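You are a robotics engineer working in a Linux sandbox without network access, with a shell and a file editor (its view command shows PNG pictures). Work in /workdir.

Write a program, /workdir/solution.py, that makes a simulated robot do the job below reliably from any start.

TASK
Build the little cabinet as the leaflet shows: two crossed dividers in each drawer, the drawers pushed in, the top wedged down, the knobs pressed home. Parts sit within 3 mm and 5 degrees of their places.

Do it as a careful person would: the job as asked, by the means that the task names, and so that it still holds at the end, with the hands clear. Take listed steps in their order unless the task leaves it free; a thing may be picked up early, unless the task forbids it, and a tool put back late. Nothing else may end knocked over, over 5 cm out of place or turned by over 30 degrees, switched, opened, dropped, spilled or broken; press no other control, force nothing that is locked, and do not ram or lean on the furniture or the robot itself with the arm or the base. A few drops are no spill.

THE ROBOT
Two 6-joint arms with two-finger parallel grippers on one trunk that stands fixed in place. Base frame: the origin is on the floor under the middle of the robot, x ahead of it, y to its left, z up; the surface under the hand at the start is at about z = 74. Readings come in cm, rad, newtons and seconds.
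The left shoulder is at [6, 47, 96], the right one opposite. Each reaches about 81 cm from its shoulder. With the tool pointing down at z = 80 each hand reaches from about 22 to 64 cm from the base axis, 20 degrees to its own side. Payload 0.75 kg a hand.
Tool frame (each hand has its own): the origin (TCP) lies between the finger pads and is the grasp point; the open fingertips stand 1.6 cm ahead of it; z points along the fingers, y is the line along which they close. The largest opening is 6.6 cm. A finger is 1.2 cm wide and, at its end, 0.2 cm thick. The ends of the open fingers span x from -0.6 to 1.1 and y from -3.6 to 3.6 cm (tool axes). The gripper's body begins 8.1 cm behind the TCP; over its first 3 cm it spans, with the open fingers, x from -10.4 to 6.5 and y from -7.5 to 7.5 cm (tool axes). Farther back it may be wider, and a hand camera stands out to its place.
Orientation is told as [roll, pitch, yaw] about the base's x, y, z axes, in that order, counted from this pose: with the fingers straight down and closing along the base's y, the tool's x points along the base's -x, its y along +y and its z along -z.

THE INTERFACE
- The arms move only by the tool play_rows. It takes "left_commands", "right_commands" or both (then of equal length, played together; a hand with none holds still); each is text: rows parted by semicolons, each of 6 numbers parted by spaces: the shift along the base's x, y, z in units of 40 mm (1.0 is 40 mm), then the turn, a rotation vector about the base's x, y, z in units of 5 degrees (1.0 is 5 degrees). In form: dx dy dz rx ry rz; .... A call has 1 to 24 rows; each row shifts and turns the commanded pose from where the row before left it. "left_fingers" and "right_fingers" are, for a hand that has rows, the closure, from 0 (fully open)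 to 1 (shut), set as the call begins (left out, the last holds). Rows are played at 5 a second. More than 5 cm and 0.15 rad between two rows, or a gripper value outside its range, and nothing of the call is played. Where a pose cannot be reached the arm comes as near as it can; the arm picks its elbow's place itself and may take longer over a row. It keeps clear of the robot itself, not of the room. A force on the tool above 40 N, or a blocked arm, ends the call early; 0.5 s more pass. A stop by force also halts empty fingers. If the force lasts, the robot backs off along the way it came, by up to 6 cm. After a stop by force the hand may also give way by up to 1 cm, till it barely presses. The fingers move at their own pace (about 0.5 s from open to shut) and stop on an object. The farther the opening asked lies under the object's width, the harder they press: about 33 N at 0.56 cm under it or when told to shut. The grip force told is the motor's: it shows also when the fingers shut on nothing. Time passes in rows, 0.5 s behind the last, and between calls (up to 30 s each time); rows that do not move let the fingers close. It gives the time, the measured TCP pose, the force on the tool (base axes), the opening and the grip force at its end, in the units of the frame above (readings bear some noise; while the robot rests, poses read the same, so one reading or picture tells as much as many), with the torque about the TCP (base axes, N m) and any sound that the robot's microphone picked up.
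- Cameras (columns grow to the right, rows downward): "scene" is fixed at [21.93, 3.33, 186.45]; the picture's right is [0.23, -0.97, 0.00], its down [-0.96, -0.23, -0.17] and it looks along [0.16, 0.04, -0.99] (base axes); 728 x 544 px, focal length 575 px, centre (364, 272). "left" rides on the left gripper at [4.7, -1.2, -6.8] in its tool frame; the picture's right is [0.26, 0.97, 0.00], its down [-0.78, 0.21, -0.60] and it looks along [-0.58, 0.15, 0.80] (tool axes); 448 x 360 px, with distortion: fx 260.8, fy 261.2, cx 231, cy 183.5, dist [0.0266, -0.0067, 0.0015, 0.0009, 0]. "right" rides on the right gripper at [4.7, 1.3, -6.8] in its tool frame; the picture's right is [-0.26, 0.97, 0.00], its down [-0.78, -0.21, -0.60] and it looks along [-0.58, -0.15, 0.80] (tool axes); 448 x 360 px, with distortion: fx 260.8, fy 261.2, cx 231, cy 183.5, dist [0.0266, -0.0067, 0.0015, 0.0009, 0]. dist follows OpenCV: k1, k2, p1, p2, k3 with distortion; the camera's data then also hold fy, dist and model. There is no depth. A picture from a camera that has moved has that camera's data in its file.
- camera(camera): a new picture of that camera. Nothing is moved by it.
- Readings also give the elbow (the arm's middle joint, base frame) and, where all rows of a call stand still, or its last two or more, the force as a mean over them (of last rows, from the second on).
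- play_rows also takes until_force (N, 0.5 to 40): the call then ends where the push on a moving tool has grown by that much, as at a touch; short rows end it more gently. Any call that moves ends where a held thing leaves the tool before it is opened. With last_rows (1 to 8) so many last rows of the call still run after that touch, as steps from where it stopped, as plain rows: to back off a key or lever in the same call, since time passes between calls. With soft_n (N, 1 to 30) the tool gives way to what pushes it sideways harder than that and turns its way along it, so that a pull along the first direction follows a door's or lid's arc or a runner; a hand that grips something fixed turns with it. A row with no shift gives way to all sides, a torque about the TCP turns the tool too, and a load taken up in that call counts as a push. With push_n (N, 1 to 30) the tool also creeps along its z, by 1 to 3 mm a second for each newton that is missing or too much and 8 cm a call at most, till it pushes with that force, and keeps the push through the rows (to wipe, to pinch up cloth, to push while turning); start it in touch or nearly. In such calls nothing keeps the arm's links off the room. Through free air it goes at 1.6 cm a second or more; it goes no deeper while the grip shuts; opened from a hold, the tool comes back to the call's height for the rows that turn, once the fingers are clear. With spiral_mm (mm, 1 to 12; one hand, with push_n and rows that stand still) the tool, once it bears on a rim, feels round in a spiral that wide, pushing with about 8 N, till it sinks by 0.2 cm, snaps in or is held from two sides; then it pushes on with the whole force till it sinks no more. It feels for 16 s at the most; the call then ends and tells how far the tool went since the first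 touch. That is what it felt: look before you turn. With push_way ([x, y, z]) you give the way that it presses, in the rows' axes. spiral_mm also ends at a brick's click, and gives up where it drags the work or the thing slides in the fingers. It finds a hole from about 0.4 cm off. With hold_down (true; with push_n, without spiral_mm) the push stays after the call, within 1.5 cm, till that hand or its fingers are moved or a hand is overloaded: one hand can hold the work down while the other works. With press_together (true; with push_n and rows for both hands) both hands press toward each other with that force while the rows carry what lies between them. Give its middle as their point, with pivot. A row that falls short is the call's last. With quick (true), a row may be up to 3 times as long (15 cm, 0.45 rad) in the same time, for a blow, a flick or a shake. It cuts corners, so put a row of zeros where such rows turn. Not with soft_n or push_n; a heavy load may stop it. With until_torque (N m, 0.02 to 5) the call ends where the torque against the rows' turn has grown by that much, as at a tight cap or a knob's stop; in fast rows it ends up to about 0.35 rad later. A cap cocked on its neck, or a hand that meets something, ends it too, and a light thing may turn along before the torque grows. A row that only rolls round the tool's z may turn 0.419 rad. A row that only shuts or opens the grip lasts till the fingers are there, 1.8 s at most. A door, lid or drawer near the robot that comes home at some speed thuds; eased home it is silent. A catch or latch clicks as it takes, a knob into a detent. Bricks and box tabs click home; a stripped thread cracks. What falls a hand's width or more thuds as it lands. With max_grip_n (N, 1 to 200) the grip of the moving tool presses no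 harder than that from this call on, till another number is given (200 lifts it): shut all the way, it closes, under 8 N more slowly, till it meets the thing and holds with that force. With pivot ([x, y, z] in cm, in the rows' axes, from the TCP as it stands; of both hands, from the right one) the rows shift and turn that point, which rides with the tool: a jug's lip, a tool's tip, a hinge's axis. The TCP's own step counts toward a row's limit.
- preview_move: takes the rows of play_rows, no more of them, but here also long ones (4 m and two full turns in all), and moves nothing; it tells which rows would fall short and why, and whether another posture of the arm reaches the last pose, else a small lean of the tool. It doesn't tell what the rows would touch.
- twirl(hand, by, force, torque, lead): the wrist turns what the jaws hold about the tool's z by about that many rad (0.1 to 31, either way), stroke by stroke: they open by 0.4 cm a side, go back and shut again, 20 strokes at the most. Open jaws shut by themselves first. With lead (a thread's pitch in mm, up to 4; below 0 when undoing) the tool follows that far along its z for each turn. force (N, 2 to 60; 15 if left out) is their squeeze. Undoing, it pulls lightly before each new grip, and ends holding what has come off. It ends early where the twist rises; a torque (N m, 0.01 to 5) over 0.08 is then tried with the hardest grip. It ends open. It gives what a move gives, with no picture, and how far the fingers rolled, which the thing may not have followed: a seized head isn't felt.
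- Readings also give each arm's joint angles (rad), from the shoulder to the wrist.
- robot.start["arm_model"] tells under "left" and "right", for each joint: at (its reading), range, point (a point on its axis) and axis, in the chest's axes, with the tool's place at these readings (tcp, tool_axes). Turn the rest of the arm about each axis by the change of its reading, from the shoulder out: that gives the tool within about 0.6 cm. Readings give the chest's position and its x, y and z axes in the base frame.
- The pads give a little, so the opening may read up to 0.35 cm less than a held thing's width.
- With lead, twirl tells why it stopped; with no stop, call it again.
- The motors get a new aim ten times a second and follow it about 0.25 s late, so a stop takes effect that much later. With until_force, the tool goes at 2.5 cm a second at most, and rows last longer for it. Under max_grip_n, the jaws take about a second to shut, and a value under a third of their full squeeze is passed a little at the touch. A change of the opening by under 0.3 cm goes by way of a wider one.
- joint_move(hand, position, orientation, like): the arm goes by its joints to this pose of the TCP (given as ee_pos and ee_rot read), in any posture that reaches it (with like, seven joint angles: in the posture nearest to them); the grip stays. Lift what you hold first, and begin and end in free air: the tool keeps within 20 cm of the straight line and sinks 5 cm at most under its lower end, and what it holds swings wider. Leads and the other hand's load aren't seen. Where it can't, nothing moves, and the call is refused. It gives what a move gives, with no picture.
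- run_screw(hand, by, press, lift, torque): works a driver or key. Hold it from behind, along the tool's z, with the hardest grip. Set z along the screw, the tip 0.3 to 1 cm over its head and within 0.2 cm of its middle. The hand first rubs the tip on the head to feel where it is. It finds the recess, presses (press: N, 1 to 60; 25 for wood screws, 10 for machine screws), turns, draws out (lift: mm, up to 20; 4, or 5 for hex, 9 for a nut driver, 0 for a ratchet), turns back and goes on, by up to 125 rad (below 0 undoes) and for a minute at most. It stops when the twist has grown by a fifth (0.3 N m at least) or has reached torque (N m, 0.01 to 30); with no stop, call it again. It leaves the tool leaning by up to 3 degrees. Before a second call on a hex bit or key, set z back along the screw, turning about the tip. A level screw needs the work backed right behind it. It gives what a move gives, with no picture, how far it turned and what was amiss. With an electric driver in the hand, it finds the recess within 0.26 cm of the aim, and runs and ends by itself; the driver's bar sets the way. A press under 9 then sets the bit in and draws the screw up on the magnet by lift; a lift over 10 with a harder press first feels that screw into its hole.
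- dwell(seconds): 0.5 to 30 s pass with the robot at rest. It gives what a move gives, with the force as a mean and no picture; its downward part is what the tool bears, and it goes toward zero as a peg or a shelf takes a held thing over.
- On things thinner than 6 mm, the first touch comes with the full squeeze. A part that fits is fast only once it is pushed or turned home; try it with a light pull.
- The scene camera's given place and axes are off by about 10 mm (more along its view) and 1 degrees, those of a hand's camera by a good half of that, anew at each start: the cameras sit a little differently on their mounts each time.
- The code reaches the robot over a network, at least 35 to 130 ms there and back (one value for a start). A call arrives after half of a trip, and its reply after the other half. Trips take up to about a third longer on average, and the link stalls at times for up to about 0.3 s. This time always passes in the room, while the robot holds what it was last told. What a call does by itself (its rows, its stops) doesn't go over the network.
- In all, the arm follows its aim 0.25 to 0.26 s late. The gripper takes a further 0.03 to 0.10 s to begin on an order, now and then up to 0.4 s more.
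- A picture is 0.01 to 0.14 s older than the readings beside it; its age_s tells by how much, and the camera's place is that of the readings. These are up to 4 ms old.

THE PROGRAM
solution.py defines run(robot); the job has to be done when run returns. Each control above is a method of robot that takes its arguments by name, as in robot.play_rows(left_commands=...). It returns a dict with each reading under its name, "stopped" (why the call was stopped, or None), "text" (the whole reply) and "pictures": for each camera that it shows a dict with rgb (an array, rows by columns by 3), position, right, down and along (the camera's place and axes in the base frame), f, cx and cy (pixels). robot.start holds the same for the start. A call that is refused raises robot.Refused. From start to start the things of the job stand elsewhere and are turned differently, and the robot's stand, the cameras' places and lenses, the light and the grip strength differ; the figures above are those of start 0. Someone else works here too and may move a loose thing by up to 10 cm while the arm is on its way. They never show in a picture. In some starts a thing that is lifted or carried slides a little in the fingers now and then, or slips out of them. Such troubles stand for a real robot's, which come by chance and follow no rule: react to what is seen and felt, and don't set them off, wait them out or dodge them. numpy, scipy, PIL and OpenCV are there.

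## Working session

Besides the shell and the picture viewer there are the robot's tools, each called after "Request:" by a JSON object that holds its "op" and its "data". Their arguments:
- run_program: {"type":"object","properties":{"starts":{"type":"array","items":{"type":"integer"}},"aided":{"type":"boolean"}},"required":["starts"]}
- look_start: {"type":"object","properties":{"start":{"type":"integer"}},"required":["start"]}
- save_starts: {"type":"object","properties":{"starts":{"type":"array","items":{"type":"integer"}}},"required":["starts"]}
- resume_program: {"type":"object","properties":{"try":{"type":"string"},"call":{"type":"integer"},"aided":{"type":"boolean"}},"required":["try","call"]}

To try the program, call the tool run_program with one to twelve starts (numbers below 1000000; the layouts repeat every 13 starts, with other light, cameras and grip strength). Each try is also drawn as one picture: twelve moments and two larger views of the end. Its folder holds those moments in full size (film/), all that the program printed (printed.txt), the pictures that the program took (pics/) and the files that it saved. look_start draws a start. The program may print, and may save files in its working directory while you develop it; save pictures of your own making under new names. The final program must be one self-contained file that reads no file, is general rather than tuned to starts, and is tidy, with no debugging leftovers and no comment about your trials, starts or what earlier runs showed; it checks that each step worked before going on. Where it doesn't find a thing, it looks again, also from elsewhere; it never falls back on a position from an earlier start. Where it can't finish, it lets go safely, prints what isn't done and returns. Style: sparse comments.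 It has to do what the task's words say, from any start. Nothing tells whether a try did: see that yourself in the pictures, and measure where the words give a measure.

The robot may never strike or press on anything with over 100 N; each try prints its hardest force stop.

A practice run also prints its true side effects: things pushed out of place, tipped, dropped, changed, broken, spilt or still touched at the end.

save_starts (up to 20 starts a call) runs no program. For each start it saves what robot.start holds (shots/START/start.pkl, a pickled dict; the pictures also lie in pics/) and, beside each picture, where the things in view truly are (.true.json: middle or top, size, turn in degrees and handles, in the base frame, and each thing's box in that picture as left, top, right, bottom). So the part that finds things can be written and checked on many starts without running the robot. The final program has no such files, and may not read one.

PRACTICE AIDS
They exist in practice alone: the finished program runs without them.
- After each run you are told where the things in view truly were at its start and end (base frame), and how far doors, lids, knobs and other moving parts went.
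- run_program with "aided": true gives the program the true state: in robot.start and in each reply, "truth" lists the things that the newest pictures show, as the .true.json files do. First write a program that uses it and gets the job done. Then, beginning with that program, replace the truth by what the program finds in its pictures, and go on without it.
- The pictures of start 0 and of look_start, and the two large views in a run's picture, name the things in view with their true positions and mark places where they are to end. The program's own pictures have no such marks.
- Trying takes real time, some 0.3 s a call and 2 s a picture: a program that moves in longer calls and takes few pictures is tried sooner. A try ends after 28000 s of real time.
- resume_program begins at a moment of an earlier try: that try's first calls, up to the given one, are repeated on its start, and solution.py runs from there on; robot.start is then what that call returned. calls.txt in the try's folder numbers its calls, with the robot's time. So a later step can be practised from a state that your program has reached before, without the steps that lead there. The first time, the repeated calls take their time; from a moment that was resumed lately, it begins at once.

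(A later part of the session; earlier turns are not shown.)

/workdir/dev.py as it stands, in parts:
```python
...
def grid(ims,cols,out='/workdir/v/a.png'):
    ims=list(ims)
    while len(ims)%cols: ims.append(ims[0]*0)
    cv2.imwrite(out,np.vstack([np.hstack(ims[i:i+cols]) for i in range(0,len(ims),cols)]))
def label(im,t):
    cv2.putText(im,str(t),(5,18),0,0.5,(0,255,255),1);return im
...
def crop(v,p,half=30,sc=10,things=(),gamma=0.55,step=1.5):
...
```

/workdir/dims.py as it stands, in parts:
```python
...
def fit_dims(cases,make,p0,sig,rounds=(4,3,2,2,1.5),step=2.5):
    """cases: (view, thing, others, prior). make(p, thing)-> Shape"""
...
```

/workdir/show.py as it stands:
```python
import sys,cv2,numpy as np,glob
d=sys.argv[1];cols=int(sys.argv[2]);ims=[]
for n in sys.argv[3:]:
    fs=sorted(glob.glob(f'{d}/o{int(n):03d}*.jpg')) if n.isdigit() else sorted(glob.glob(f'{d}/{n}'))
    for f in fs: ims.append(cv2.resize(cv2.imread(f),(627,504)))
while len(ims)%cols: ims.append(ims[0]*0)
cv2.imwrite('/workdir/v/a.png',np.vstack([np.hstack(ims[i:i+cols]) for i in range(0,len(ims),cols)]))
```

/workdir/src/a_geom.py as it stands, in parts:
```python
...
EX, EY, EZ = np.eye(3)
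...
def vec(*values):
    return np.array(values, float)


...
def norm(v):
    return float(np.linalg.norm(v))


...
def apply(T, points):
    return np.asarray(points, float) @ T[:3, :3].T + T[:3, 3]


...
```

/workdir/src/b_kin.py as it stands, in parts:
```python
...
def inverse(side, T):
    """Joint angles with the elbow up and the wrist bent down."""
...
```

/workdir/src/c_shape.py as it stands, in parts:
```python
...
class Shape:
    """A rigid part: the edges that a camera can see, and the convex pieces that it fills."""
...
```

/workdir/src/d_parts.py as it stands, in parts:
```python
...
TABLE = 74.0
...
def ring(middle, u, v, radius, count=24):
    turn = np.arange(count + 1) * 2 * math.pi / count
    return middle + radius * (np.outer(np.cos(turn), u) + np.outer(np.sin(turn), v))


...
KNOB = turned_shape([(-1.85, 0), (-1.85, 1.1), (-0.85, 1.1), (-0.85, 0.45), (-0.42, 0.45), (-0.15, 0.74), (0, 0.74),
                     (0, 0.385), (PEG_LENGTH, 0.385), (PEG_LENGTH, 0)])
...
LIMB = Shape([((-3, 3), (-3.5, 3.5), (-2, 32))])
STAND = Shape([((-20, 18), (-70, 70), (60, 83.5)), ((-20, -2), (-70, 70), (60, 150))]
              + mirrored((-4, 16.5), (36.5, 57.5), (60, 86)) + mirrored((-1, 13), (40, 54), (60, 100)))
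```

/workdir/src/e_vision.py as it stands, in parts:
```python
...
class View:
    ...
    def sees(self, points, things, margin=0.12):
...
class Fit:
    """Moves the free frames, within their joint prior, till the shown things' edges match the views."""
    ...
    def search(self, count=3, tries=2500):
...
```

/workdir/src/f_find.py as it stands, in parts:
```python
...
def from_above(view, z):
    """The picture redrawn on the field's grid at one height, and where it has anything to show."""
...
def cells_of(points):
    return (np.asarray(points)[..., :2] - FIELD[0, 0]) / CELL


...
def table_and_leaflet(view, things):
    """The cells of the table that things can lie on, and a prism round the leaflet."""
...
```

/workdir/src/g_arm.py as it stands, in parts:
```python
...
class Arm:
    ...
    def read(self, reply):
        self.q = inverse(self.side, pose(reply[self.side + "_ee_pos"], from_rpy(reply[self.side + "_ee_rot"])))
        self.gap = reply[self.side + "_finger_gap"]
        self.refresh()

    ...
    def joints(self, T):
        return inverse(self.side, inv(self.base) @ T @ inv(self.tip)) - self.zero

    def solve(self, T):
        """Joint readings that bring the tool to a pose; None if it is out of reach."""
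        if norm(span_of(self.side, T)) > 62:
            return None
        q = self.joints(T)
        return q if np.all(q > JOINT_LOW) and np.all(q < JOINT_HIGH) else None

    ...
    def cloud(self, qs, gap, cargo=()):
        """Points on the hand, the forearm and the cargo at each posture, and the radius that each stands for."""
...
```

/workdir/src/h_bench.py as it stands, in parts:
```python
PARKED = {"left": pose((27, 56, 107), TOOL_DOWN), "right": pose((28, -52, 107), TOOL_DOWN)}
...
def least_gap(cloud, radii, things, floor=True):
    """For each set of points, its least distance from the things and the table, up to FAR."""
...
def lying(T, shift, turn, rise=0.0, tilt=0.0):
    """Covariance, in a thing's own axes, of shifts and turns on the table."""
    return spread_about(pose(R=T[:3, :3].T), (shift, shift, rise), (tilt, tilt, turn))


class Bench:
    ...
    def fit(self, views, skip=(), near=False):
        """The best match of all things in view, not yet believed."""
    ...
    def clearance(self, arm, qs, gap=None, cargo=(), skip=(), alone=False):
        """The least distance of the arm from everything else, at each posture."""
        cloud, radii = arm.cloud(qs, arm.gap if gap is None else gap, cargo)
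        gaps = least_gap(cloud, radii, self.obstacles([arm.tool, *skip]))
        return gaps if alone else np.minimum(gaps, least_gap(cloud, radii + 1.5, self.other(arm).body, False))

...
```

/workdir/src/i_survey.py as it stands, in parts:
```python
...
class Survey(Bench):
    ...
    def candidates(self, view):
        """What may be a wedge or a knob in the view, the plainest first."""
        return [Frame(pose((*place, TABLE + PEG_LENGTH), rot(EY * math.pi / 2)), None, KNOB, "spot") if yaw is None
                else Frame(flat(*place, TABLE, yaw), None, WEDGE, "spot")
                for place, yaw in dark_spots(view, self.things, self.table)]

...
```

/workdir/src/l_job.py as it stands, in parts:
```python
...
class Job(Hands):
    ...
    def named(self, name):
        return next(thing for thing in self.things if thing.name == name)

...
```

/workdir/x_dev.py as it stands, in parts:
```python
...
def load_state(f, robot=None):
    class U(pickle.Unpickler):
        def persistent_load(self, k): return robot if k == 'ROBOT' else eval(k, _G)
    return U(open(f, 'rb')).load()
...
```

Request:
{"op": "run_program", "data": {"starts": [7,8,9,10,11,12]}}

```text
start 7: the program ran to its end; ended at 55 s after 26 calls; force stops 0; side effects: none; picture: runs/011_start7/film.png
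truly, at the start (base frame, cm): cabinet foot middle [38.8, 2.4, 75.1], turned -66.0 degrees; cabinet side middle [56.3, -12.9, 83.7], turned -90.0 degrees; cabinet side middle [56.3, -19.1, 83.7], turned -90.0 degrees; cabinet back middle [56.3, -24.7, 81.0], turned 0.0 degrees; cabinet top middle [38.6, -22.8, 76.0], turned -85.0 degrees; tusk wedge middle [44.4, -45.8, 74.6], turned -31.0 degrees; tusk wedge middle [57.6, -31.0, 74.6], turned 51.0 degrees; drawer box middle [37.5, 23.0, 75.8], turned -87.0 degrees; long divider middle [35.6, 39.0, 76.1], turned -90.0 degrees; short divider middle [40.0, 39.0, 76.1], turned -90.0 degrees; drawer box middle [49.9, 23.7, 75.8], turned -95.0 degrees; long divider middle [44.6, 39.0, 76.1], turned -90.0 degrees; short divider middle [49.0, 39.0, 76.1], turned -90.0 degrees; drawer box middle [63.4, 22.0, 75.8], turned -94.0 degrees; long divider middle [53.6, 39.0, 76.1], turned -90.0 degrees; short divider middle [58.0, 39.0, 76.1], turned -90.0 degrees
truly, at the end (base frame, cm): cabinet foot middle [38.8, 2.4, 75.1], turned -66.0 degrees; cabinet side middle [56.3, -12.9, 83.7], turned -90.0 degrees; cabinet side middle [56.3, -19.1, 83.7], turned -90.0 degrees; cabinet back middle [56.3, -24.7, 81.0], turned 0.0 degrees; cabinet top middle [38.6, -22.8, 76.0], turned -85.0 degrees; tusk wedge middle [44.4, -45.8, 74.6], turned -31.0 degrees; tusk wedge middle [57.6, -31.0, 74.6], turned 51.0 degrees; drawer box middle [37.5, 23.0, 75.8], turned -87.0 degrees; long divider middle [35.6, 39.0, 76.1], turned -90.0 degrees; short divider middle [40.0, 39.0, 76.1], turned -90.0 degrees; drawer box middle [49.9, 23.7, 75.8], turned -95.0 degrees; long divider middle [44.6, 39.0, 76.1], turned -90.0 degrees; short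 divider middle [49.0, 39.0, 76.1], turned -90.0 degrees; drawer box middle [63.4, 22.0, 75.8], turned -94.0 degrees; drawer knob middle [68.9, -32.7, 75.5], turned -46.0 degrees; drawer knob middle [47.9, -45.5, 75.1], turned 26.0 degrees
begin ok 4s; survey ok 51s;

start 8: the program ran to its end; ended at 55 s after 26 calls; force stops 0; side effects: none; picture: runs/011_start8/film.png
truly, at the start (base frame, cm): cabinet foot middle [49.1, 0.2, 75.1], turned 176.0 degrees; cabinet side middle [46.3, -12.9, 83.7], turned -90.0 degrees; cabinet side middle [46.3, -19.1, 83.7], turned -90.0 degrees; cabinet back middle [46.3, -24.7, 81.0], turned 0.0 degrees; cabinet top middle [30.5, -20.1, 76.0], turned -91.0 degrees; tusk wedge middle [40.0, -44.0, 74.6], turned 98.0 degrees; tusk wedge middle [24.2, -45.2, 74.6], turned -65.0 degrees; drawer box middle [26.9, 21.7, 75.8], turned -100.0 degrees; long divider middle [25.6, 39.0, 76.1], turned -90.0 degrees; short divider middle [30.0, 39.0, 76.1], turned -90.0 degrees; drawer box middle [41.1, 22.3, 75.8], turned -98.0 degrees; long divider middle [34.6, 39.0, 76.1], turned -90.0 degrees; short divider middle [39.0, 39.0, 76.1], turned -90.0 degrees; drawer box middle [54.2, 17.5, 75.8], turned -96.0 degrees; long divider middle [43.6, 39.0, 76.1], turned -90.0 degrees; short divider middle [48.0, 39.0, 76.1], turned -90.0 degrees
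truly, at the end (base frame, cm): cabinet foot middle [49.1, 0.2, 75.1], turned 176.0 degrees; cabinet side middle [46.3, -12.9, 83.7], turned -90.0 degrees; cabinet side middle [46.3, -19.1, 83.7], turned -90.0 degrees; cabinet back middle [46.3, -24.7, 81.0], turned 0.0 degrees; cabinet top middle [30.5, -20.1, 76.0], turned -91.0 degrees; tusk wedge middle [40.0, -44.0, 74.6], turned 98.0 degrees; tusk wedge middle [24.2, -45.2, 74.6], turned -65.0 degrees; drawer box middle [26.9, 21.7, 75.8], turned -100.0 degrees; drawer box middle [41.1, 22.3, 75.8], turned -98.0 degrees; short divider middle [39.0, 39.0, 76.1], turned -90.0 degrees; drawer box middle [54.2, 17.5, 75.8], turned -96.0 degrees; long divider middle [43.6, 39.0, 76.1], turned -90.0 degrees; short divider middle [48.0, 39.0, 76.1], turned -90.0 degrees; drawer knob middle [31.2, -51.8, 75.5], turned 41.0 degrees; drawer knob middle [23.7, -3.0, 75.5], turned 1.0 degrees; drawer knob middle [36.3, -46.8, 75.5], turned -99.0 degrees
begin ok 5s; survey ok 50s;

start 9: the program ran to its end; ended at 59 s after 27 calls; force stops 0; side effects: none; picture: runs/011_start9/film.png
truly, at the start (base frame, cm): cabinet foot middle [36.3, 3.6, 75.1], turned -35.0 degrees; cabinet side middle [46.3, -12.9, 83.7], turned -90.0 degrees; cabinet side middle [46.3, -19.1, 83.7], turned -90.0 degrees; cabinet back middle [46.3, -24.7, 81.0], turned 0.0 degrees; cabinet top middle [27.0, -21.2, 76.0], turned -92.0 degrees; tusk wedge middle [46.4, -49.4, 74.6], turned 9.0 degrees; drawer box middle [25.6, 22.5, 75.8], turned -91.0 degrees; long divider middle [25.6, 39.0, 76.1], turned -90.0 degrees; short divider middle [30.0, 39.0, 76.1], turned -90.0 degrees; drawer box middle [40.0, 23.0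, 75.8], turned -80.0 degrees; long divider middle [34.6, 39.0, 76.1], turned -90.0 degrees; short divider middle [39.0, 39.0, 76.1], turned -90.0 degrees; drawer box middle [52.7, 22.4, 75.8], turned -88.0 degrees; long divider middle [43.6, 39.0, 76.1], turned -90.0 degrees; short divider middle [48.0, 39.0, 76.1], turned -90.0 degrees; drawer knob middle [64.4, -28.6, 75.5], turned -27.0 degrees
truly, at the end (base frame, cm): cabinet foot middle [36.3, 3.6, 75.1], turned -35.0 degrees; cabinet side middle [46.3, -12.9, 83.7], turned -90.0 degrees; cabinet side middle [46.3, -19.1, 83.7], turned -90.0 degrees; cabinet back middle [46.3, -24.7, 81.0], turned 0.0 degrees; cabinet top middle [27.0, -21.2, 76.0], turned -92.0 degrees; tusk wedge middle [32.7, -47.8, 74.6], turned 5.0 degrees; tusk wedge middle [46.4, -49.4, 74.6], turned 9.0 degrees; drawer box middle [25.6, 22.5, 75.8], turned -91.0 degrees; long divider middle [25.6, 39.0, 76.1], turned -90.0 degrees; short divider middle [30.0, 39.0, 76.1], turned -90.0 degrees; drawer box middle [40.0, 23.0, 75.8], turned -80.0 degrees; long divider middle [34.6, 39.0, 76.1], turned -90.0 degrees; short divider middle [39.0, 39.0, 76.1], turned -90.0 degrees; drawer box middle [52.7, 22.4, 75.8], turned -88.0 degrees; long divider middle [43.6, 39.0, 76.1], turned -90.0 degrees; short divider middle [48.0, 39.0, 76.1], turned -90.0 degrees
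begin ok 5s; survey ok 54s;

start 10: the program ran to its end; ended at 71 s after 28 calls; force stops 0; side effects: none; picture: runs/011_start10/film.png
truly, at the start (base frame, cm): cabinet foot middle [49.7, 4.9, 75.1], turned 96.0 degrees; cabinet side middle [51.3, -7.9, 83.7], turned -90.0 degrees; cabinet side middle [51.3, -14.1, 83.7], turned -90.0 degrees; cabinet back middle [51.3, -19.7, 81.0], turned 0.0 degrees; cabinet top middle [34.5, -10.7, 76.0], turned -89.0 degrees; tusk wedge middle [49.9, -30.9, 74.6], turned -76.0 degrees; tusk wedge middle [28.1, -33.1, 74.6], turned 126.0 degrees; drawer box middle [32.6, 28.5, 75.8], turned -92.0 degrees; long divider middle [30.6, 44.0, 76.1], turned -90.0 degrees; short divider middle [35.0, 44.0, 76.1], turned -90.0 degrees; drawer box middle [46.5, 28.0, 75.8], turned -92.0 degrees; long divider middle [39.6, 44.0, 76.1], turned -90.0 degrees; short divider middle [44.0, 44.0, 76.1], turned -90.0 degrees; drawer box middle [60.8, 26.0, 75.8], turned -116.0 degrees; long divider middle [48.6, 44.0, 76.1], turned -90.0 degrees; short divider middle [53.0, 44.0, 76.1], turned -90.0 degrees
truly, at the end (base frame, cm): cabinet foot middle [49.7, 4.9, 75.1], turned 96.0 degrees; cabinet side middle [51.3, -7.9, 83.7], turned -90.0 degrees; cabinet side middle [51.3, -14.1, 83.7], turned -90.0 degrees; cabinet back middle [51.3, -19.7, 81.0], turned 0.0 degrees; cabinet top middle [34.5, -10.7, 76.0], turned -89.0 degrees; tusk wedge middle [49.9, -30.9, 74.6], turned -76.0 degrees; tusk wedge middle [28.1, -33.1, 74.6], turned 126.0 degrees; drawer box middle [32.6, 28.5, 75.8], turned -92.0 degrees; long divider middle [30.6, 44.0, 76.1], turned -90.0 degrees; short divider middle [35.0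, 44.0, 76.1], turned -90.0 degrees; drawer box middle [46.5, 28.0, 75.8], turned -92.0 degrees; long divider middle [39.6, 44.0, 76.1], turned -90.0 degrees; short divider middle [44.0, 44.0, 76.1], turned -90.0 degrees; drawer box middle [60.8, 26.0, 75.8], turned -116.0 degrees; long divider middle [48.6, 44.0, 76.1], turned -90.0 degrees; short divider middle [53.0, 44.0, 76.1], turned -90.0 degrees
begin ok 4s; survey ok 66s;

start 11: the program ran to its end; ended at 44 s after 16 calls; force stops 0; side effects: none; picture: runs/011_start11/film.png
truly, at the start (base frame, cm): cabinet foot middle [40.4, 12.1, 75.1], turned 156.0 degrees; cabinet side middle [51.3, -2.9, 83.7], turned -90.0 degrees; cabinet side middle [51.3, -9.1, 83.7], turned -90.0 degrees; cabinet back middle [51.3, -14.7, 81.0], turned 0.0 degrees; cabinet top middle [32.8, -10.3, 76.0], turned -97.0 degrees; tusk wedge middle [56.4, 13.2, 74.6], turned 19.0 degrees; tusk wedge middle [55.9, -22.3, 74.6], turned -15.0 degrees; drawer box middle [32.5, 34.1, 75.8], turned -92.0 degrees; long divider middle [30.6, 49.0, 76.1], turned -90.0 degrees; short divider middle [35.0, 49.0, 76.1], turned -90.0 degrees; drawer box middle [45.8, 32.1, 75.8], turned -90.0 degrees; long divider middle [39.6, 49.0, 76.1], turned -90.0 degrees; short divider middle [44.0, 49.0, 76.1], turned -90.0 degrees; drawer box middle [60.1, 34.2, 75.8], turned -70.0 degrees; long divider middle [48.6, 49.0, 76.1], turned -90.0 degrees; short divider middle [53.0, 49.0, 76.1], turned -90.0 degrees
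truly, at the end (base frame, cm): cabinet foot middle [40.4, 12.1, 75.1], turned 156.0 degrees; cabinet side middle [51.3, -2.9, 83.7], turned -90.0 degrees; cabinet side middle [51.3, -9.1, 83.7], turned -90.0 degrees; cabinet back middle [51.3, -14.7, 81.0], turned 0.0 degrees; cabinet top middle [32.8, -10.3, 76.0], turned -97.0 degrees; tusk wedge middle [56.4, 13.2, 74.6], turned 19.0 degrees; tusk wedge middle [55.9, -22.3, 74.6], turned -15.0 degrees; drawer box middle [32.5, 34.1, 75.8], turned -92.0 degrees; long divider middle [30.6, 49.0, 76.1], turned -90.0 degrees; short divider middle [35.0, 49.0, 76.1], turned -90.0 degrees; drawer box middle [45.8, 32.1, 75.8], turned -90.0 degrees; long divider middle [39.6, 49.0, 76.1], turned -90.0 degrees; short divider middle [44.0, 49.0, 76.1], turned -90.0 degrees; drawer box middle [60.1, 34.2, 75.8], turned -70.0 degrees; long divider middle [48.6, 49.0, 76.1], turned -90.0 degrees; short divider middle [53.0, 49.0, 76.1], turned -90.0 degrees
begin ok 4s; survey TROUBLE the right hand's camera does not find the parts;

start 12: the program ran to its end; ended at 70 s after 27 calls; force stops 0; side effects: none; picture: runs/011_start12/film.png
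truly, at the start (base frame, cm): cabinet foot middle [57.5, 12.2, 75.1], turned 9.0 degrees; cabinet side middle [56.3, -2.9, 83.7], turned -90.0 degrees; cabinet side middle [56.3, -9.1, 83.7], turned -90.0 degrees; cabinet back middle [56.3, -14.7, 81.0], turned 0.0 degrees; cabinet top middle [39.4, -9.1, 76.0], turned 76.0 degrees; tusk wedge middle [48.5, -33.4, 74.6], turned -173.0 degrees; tusk wedge middle [68.1, -20.0, 74.6], turned -147.0 degrees; drawer box middle [38.6, 31.3, 75.8], turned -94.0 degrees; long divider middle [35.6, 49.0, 76.1], turned -90.0 degrees; short divider middle [40.0, 49.0, 76.1], turned -90.0 degrees; drawer box middle [50.8, 29.1, 75.8], turned -92.0 degrees; long divider middle [44.6, 49.0, 76.1], turned -90.0 degrees; short divider middle [49.0, 49.0, 76.1], turned -90.0 degrees; drawer box middle [64.2, 32.3, 75.8], turned -97.0 degrees; long divider middle [53.6, 49.0, 76.1], turned -90.0 degrees; short divider middle [58.0, 49.0, 76.1], turned -90.0 degrees
truly, at the end (base frame, cm): cabinet foot middle [57.5, 12.2, 75.1], turned 9.0 degrees; cabinet side middle [56.3, -2.9, 83.7], turned -90.0 degrees; cabinet side middle [56.3, -9.1, 83.7], turned -90.0 degrees; cabinet back middle [56.3, -14.7, 81.0], turned 0.0 degrees; cabinet top middle [39.4, -9.1, 76.0], turned 76.0 degrees; tusk wedge middle [48.5, -33.4, 74.6], turned -173.0 degrees; tusk wedge middle [68.1, -20.0, 74.6], turned -147.0 degrees; drawer box middle [38.6, 31.3, 75.8], turned -94.0 degrees; long divider middle [35.6, 49.0, 76.1], turned -90.0 degrees; short divider middle [40.0, 49.0, 76.1], turned -90.0 degrees; drawer box middle [50.8, 29.1, 75.8], turned -92.0 degrees; long divider middle [44.6, 49.0, 76.1], turned -90.0 degrees; drawer box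 middle [64.2, 32.3, 75.8], turned -97.0 degrees; long divider middle [53.6, 49.0, 76.1], turned -90.0 degrees; short divider middle [58.0, 49.0, 76.1], turned -90.0 degrees; drawer knob middle [60.0, -24.8, 75.5], turned -166.0 degrees
begin ok 4s; survey ok 66s;
```

```bash
cd /workdir && python3 -c "
import json,glob
for f in glob.glob('shots/*/pics/*.true.json'):
    for t in json.load(open(f))['things']:
        if 'knob' in t['name']: print(f,t)
" | head -3; for d in runs/01[01]_start*; do echo $d; tail -1 $d/log.txt | sed 's/array//g'; done
```

```text
shots/9/pics/000_scene.true.json {'name': 'drawer knob', 'centre': [64.4, -28.6, 75.5], 'size': [2.2, 2.2, 3.0], 'yaw': -27.0, 'tilt': 0, 'foot_top_z': [74.0, 77.0], 'box': [523, 211, 534, 222]}
shots/9/pics/000_right.true.json {'name': 'drawer knob', 'centre': [64.4, -28.6, 75.5], 'size': [2.2, 2.2, 3.0], 'yaw': -27.0, 'tilt': 0, 'foot_top_z': [74.0, 77.0]}
shots/9/pics/000_left.true.json {'name': 'drawer knob', 'centre': [64.4, -28.6, 75.5], 'size': [2.2, 2.2, 3.0], 'yaw': -27.0, 'tilt': 0, 'foot_top_z': [74.0, 77.0]}
runs/010_start0
[(True, ([40.  , 14.  , 74.92])), (False, ([ 32.75, -27.25,  74.  ])), (False, ([ 37.5 , -27.25,  74.  ]))]
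runs/010_start1
[(False, ([ 31.5 , -32.75,  74.  ])), (True, ([ 73.5 , -23.25,  74.92]))]
runs/010_start2
[(False, ([62., 11., 74.])), (True, ([ 44.5 , -23.  ,  74.92])), (False, ([39.75, 63.75, 74.  ]))]
runs/010_start3
[(True, ([ 66.75, -10.5 ,  74.92])), (False, ([ 30.25, -48.5 ,  74.  ])), (True, ([ 39.25, -39.75,  74.92])), (False, ([ 40.  , -33.75,  74.  ])), (False, ([ 32.5 , -33.75,  74.  ])), (True, ([ 36.25, -33.75,  74.92])), (False, ([31.5, 46. , 74. ])), (False, ([ 23.  , -32.75,  74.  ]))]
runs/010_start4
[(True, ([ 72.25, -30.5 ,  74.92])), (False, ([56.75,  4.25, 74.  ])), (True, ([ 34.75, -37.25,  74.92])), (False, ([ 66.  , -18.25,  74.  ]))]
runs/010_start5
[(False, ([58.75,  6.5 , 74.  ])), (True, ([ 65.  , -19.75,  74.92])), (False, ([ 34.75, -35.  ,  74.  ])), (True, ([ 55.5 , -22.25,  74.92])), (True, ([ 49.75, -24.  ,  74.92]))]
runs/010_start6
[(False, ([ 25.5 , -43.75,  74.  ])), (True, ([ 62.  , -38.25,  74.92])), (True, ([ 38.  , -40.75,  74.92])), (False, ([ 21.5 , -56.75,  74.  ]))]
runs/011_start10
[(True, ([ 32.25, -40.25,  74.92])), (False, ([ 27.25, -33.  ,  74.  ])), (False, ([57.75, 67.75, 74.  ])), (False, ([62.5 , 67.75, 74.  ])), (False, ([53. , 67.5, 74. ])), (True, ([ 48.75, -31.25,  74.92])), (True, ([65.75, 67.5 , 74.92])), (True, ([49.25, 67.5 , 74.92]))]
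runs/011_start11
   44 c16   TROUBLE the right hand's camera does not find the parts
runs/011_start12
[(True, ([ 35.  , -32.25,  74.92])), (True, ([ 47.  , -33.  ,  74.92]))]
runs/011_start7
[(True, ([ 69.5 , -33.75,  74.92])), (True, ([ 62.5 , -41.5 ,  74.92])), (True, ([ 47.5 , -46.  ,  74.92])), (False, ([ 44.25, -46.5 ,  74.  ]))]
runs/011_start8
[(True, ([24.  , -3.25, 74.92])), (False, ([ 24.5, -45. ,  74. ])), (False, ([28. , 54.5, 74. ]))]
runs/011_start9
[(True, ([ 42.75, -33.  ,  74.92])), (False, ([46.5, 61. , 74. ])), (False, ([32., 63., 74.])), (False, ([36.75, 63.  , 74.  ])), (False, ([44.  , 63.25, 74.  ])), (False, ([49., 63., 74.])), (True, ([40.25, 63.25, 74.92])), (False, ([27.25, 63.5 , 74.  ]))]
```

```bash
cd /workdir && cat runs/011_start11/log.txt | cut -c1-260; python3 show.py runs/011_start11 3 1 2 3 4 5 6
```

```text
    0 c0    ===== begin
    4 c3     look 1S 0.1s drawer 0.89(8.9) drawer 0.89(9.5) drawer 0.88(10.7) top 0.66(12.4) foot 0.70(20.4) panel_ra 0.90(16.0) left_sid 0.94(15.6) right_si 0.79(16.0) back 0.97(16.2) divider_ 0.86(7.8) long_div 0.95(7.7) short_di 0.84(7.5) long_div 0.95(7.4)
    4 c3    ===== survey
   16 c6     look 2R 1.7s drawer 0.74(5.4) drawer 0.70(6.1) drawer 0.71(6.7) top 0.27(5.3) foot 0.42(3.8) panel_ra 0.75(5.4) divider_ 0.64(7.0) long_div 0.87(6.4) short_di 0.82(6.5) long_div 0.87(6.7) short_di 0.86(6.8)
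   25 c9     look 3R 0.9s drawer 0.00(0.0) drawer 0.00(0.0) top 0.00(0.0) foot 0.00(0.0) panel_ra 0.00(0.0) block 0.00(0.0)
   31 c11    look 4R 0.6s top 0.74(1.2) foot 0.69(1.4) panel_ra 0.87(0.9) left_sid 0.81(0.9) right_si 0.74(1.2) back 0.99(1.0) block 0.51(1.2)
   36 c13    look 5R 0.5s drawer 0.65(0.8) drawer 0.62(0.9) drawer 0.23(1.1) top 0.40(1.4) foot 0.12(1.8) panel_ra 0.61(1.9) left_sid 0.35(1.5)
   44 c16    look 6R 0.7s drawer 0.68(1.5) drawer 0.64(1.6) top 0.17(1.6) foot 0.18(1.7) panel_ra 0.62(1.6) left_sid 0.67(1.4) right_si 0.74(1.5) back 0.87(1.6) divider_ 0.41(1.4) long_div 0.75(1.4) short_di 0.78(1.4)
   44 c16   TROUBLE the right hand's camera does not find the parts
```

View /workdir/v/a.png

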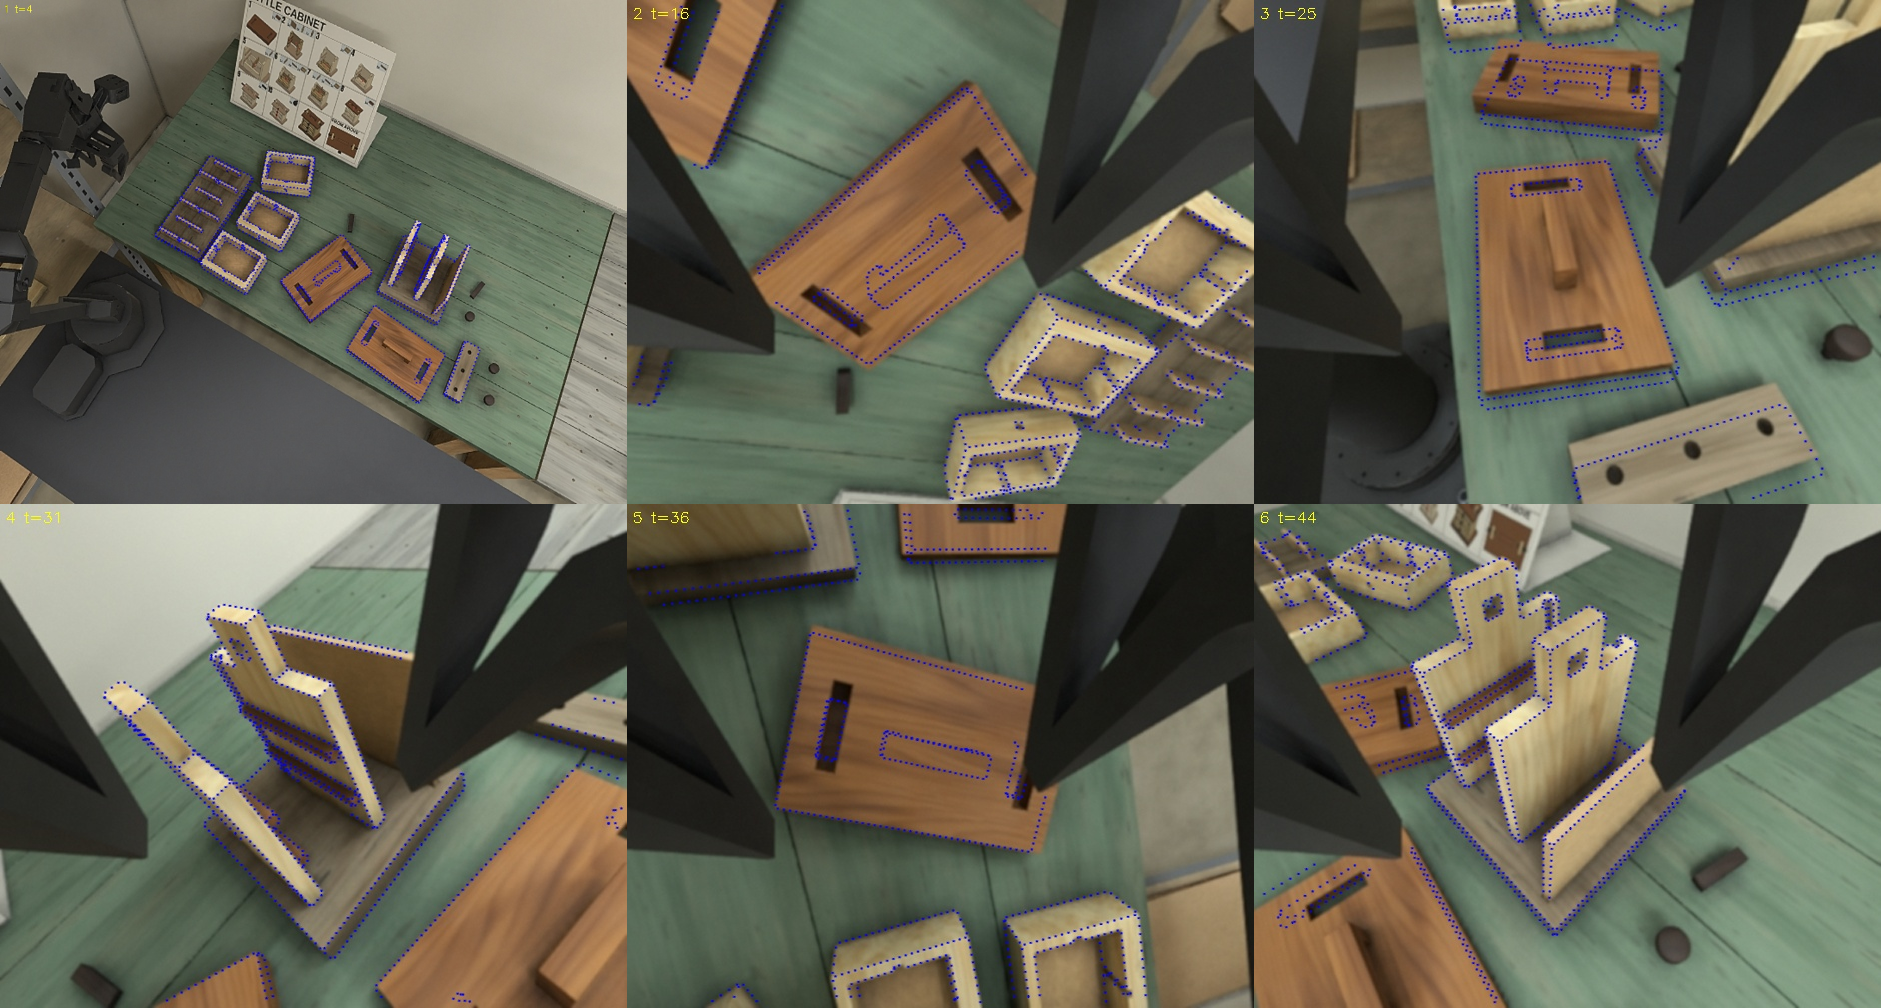

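```bash
cd /workdir && cat > t13.py <<'E'
exec(open('dev.py').read())
ims=[]
for n in map(int,sys.argv[1:]):
    f=glob.glob(f'runs/01[01]_start{n}/cp_*ready.pkl')
    if not f: continue
    j=load_state(f[0]);v=j.views[0]
    if os.environ.get('NEW'): j.table,_=table_and_leaflet(v,j.things)
    im,sh=from_above(v,TABLE+1.3);im=np.clip(im*1.1,0,255).astype(np.uint8)[:,:,::-1].copy()
    im[~j.table]=im[~j.table]//2+np.array([60,0,0],np.uint8)
    sc=1.7;im=cv2.resize(im,None,fx=sc,fy=sc,interpolation=cv2.INTER_CUBIC)[::-1,::-1].copy()
    for k,s in enumerate(j.candidates(v)):
        c=(cells_of(s.place)+0.5)*sc;c=(int(im.shape[1]-c[1]),int(im.shape[0]-c[0]))
        cv2.circle(im,c,16,(0,0,255) if s.shape is KNOB else (0,255,255),1);cv2.putText(im,str(k),(c[0]+14,c[1]-10),0,0.45,(255,255,255),1)
    ims.append(label(im[60:520],n))
grid(ims,2)
E
python3 t13.py 0 1 2 6 10 12
```

```text
(no output)
```

View /workdir/v/a.png

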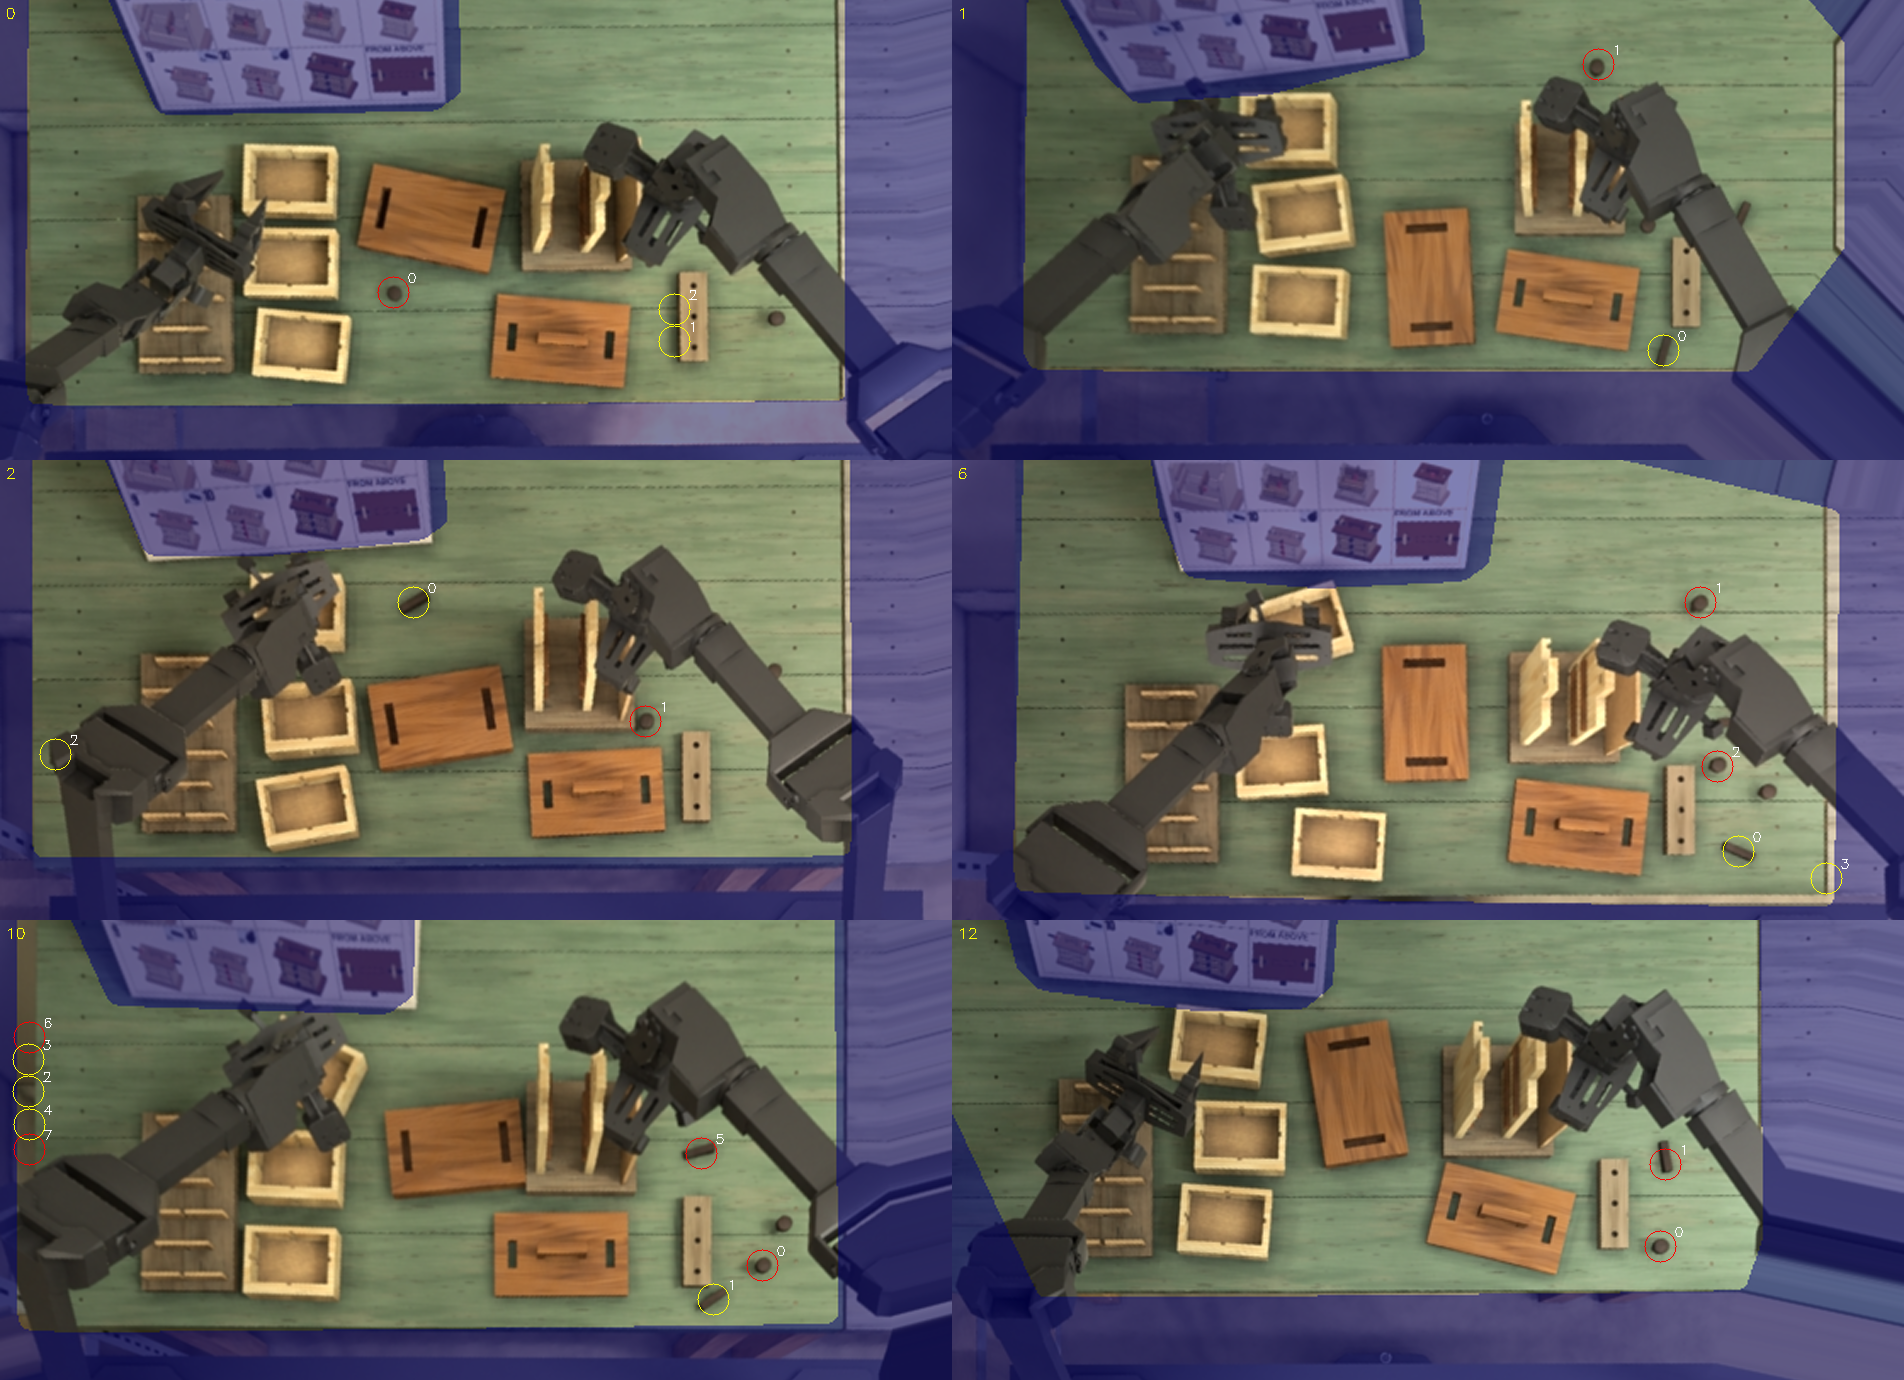

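```bash
cd /workdir && cat > t14.py <<'E'
exec(open('dev.py').read())
for n in (0,1,6):
  j=load_state(glob.glob(f'runs/01[01]_start{n}/cp_*ready.pkl')[0])
  for a in j.arms:
    g=a.solve(PARKED[a.side]);print(g,a.joints(PARKED[a.side]),inverse(a.side,PARKED[a.side]))
    if g is not None: print(j.clearance(a,[a.q,g]),[(t.name,least_gap(*a.cloud([g],6.6),[t])) for t in j.fixtures])
E
python3 t14.py
```

```text
[ 0.36 -0.43  1.95  0.02  1.6   0.41] [ 0.36 -0.43  1.95  0.02  1.6   0.41] [ 0.4  -0.43  1.96  0.    1.61  0.4 ]
[ 1.83 -2.62] [('', array([-2.62])), ('', array([3.]))]
[-0.2  -0.43  1.96 -0.08  1.63 -0.21] [-0.2  -0.43  1.96 -0.08  1.63 -0.21] [-0.22 -0.44  1.97  0.    1.61 -0.22]
[ 3.   -2.92] [('', array([-2.92])), ('', array([3.]))]
[ 0.4  -0.44  1.96  0.04  1.61  0.37] [ 0.4  -0.44  1.96  0.04  1.61  0.37] [ 0.4  -0.43  1.96  0.    1.61  0.4 ]
[ 3.   -2.72] [('', array([-2.72])), ('', array([3.]))]
[-0.2  -0.42  1.95  0.01  1.65 -0.2 ] [-0.2  -0.42  1.95  0.01  1.65 -0.2 ] [-0.22 -0.44  1.97  0.    1.61 -0.22]
[ 3.  -2.7] [('', array([-2.7])), ('', array([3.]))]
[ 0.43 -0.43  1.96 -0.11  1.63  0.42] [ 0.43 -0.43  1.96 -0.11  1.63  0.42] [ 0.4  -0.43  1.96  0.    1.61  0.4 ]
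[ 3.   -2.09] [('', array([-2.09])), ('', array([3.]))]
[-0.24 -0.46  1.97 -0.02  1.61 -0.2 ] [-0.24 -0.46  1.97 -0.02  1.61 -0.2 ] [-0.22 -0.44  1.97  0.    1.61 -0.22]
[ 2.58 -3.84] [('', array([-3.84])), ('', array([3.]))]
```

```bash
cd /workdir && sed -i 's/((-20, -2), (-70, 70), (60, 150))/((-30, -14), (-70, 70), (60, 150))/' src/d_parts.py && cat > t12.py <<'E'
exec(open('dims.py').read())
def block(p,name=None):
    rings=[ring(vec(x,0,p[2]),EX,EY,p[4],12) for x in(-p[3],0,p[3])]
    return Shape([((-p[0],p[0]),(-p[1],p[1]),(0,p[2]))],lines=[(a,b,EZ,EZ,True) for r in rings for a,b in zip(r,r[1:])])
best=[]
for f in sorted(glob.glob('runs/01[01]_start*/k00[3-6].pkl'))+glob.glob('runs/009_start0/s_small*.pkl'):
    if 'start11' in f: continue
    j=load_state(f);v=j.views[0];b=j.named('block')
    if v.sees(apply(b.T,b.shape.corners[b.shape.corners[:,2]>1]+EZ*0.3),[t for t in j.things if t is not b]).all(): best.append((norm(v.frame.place-b.place),f))
best.sort();print(len(best),best[:8])
for p0 in([6.5,1.8,1.6,4.5,0.45],[6.5,2,2,4.5,0.45],[6.5,2,1.6,4.5,0.45]):
  cases=[]
  for r,f in best[:8]:
    j=load_state(f);v=j.views[0];t=j.named('block');j.fit([v],[t]);t.shape=block(p0)
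    ft=Fit([v],[t],[t],[t],lying(t.T,0.5,0.02,0.02,0.002),2).search(3,2000)
    cases.append((v,t,[],lying(t.T,0.3,0.02,0.04,0.002)))
  fit_dims(cases,block,p0,0.3)
grid([crop(v,t.place+EZ,75,3,[t],step=4) for v,t,*_ in cases],4)
E
python3 t12.py
```

```text
1 [(24.55588377718733, 'runs/009_start0/s_small3_2.pkl')]
[6.47 2.1  1.59 4.45 0.54] +- [0.07 0.04 0.02 0.1  0.06]
[6.48 1.98 2.02 4.5  0.46] +- [0.06 0.04 0.02 0.11 0.06]
[6.58 2.11 1.58 4.49 0.48] +- [0.07 0.04 0.02 0.1  0.06]
```

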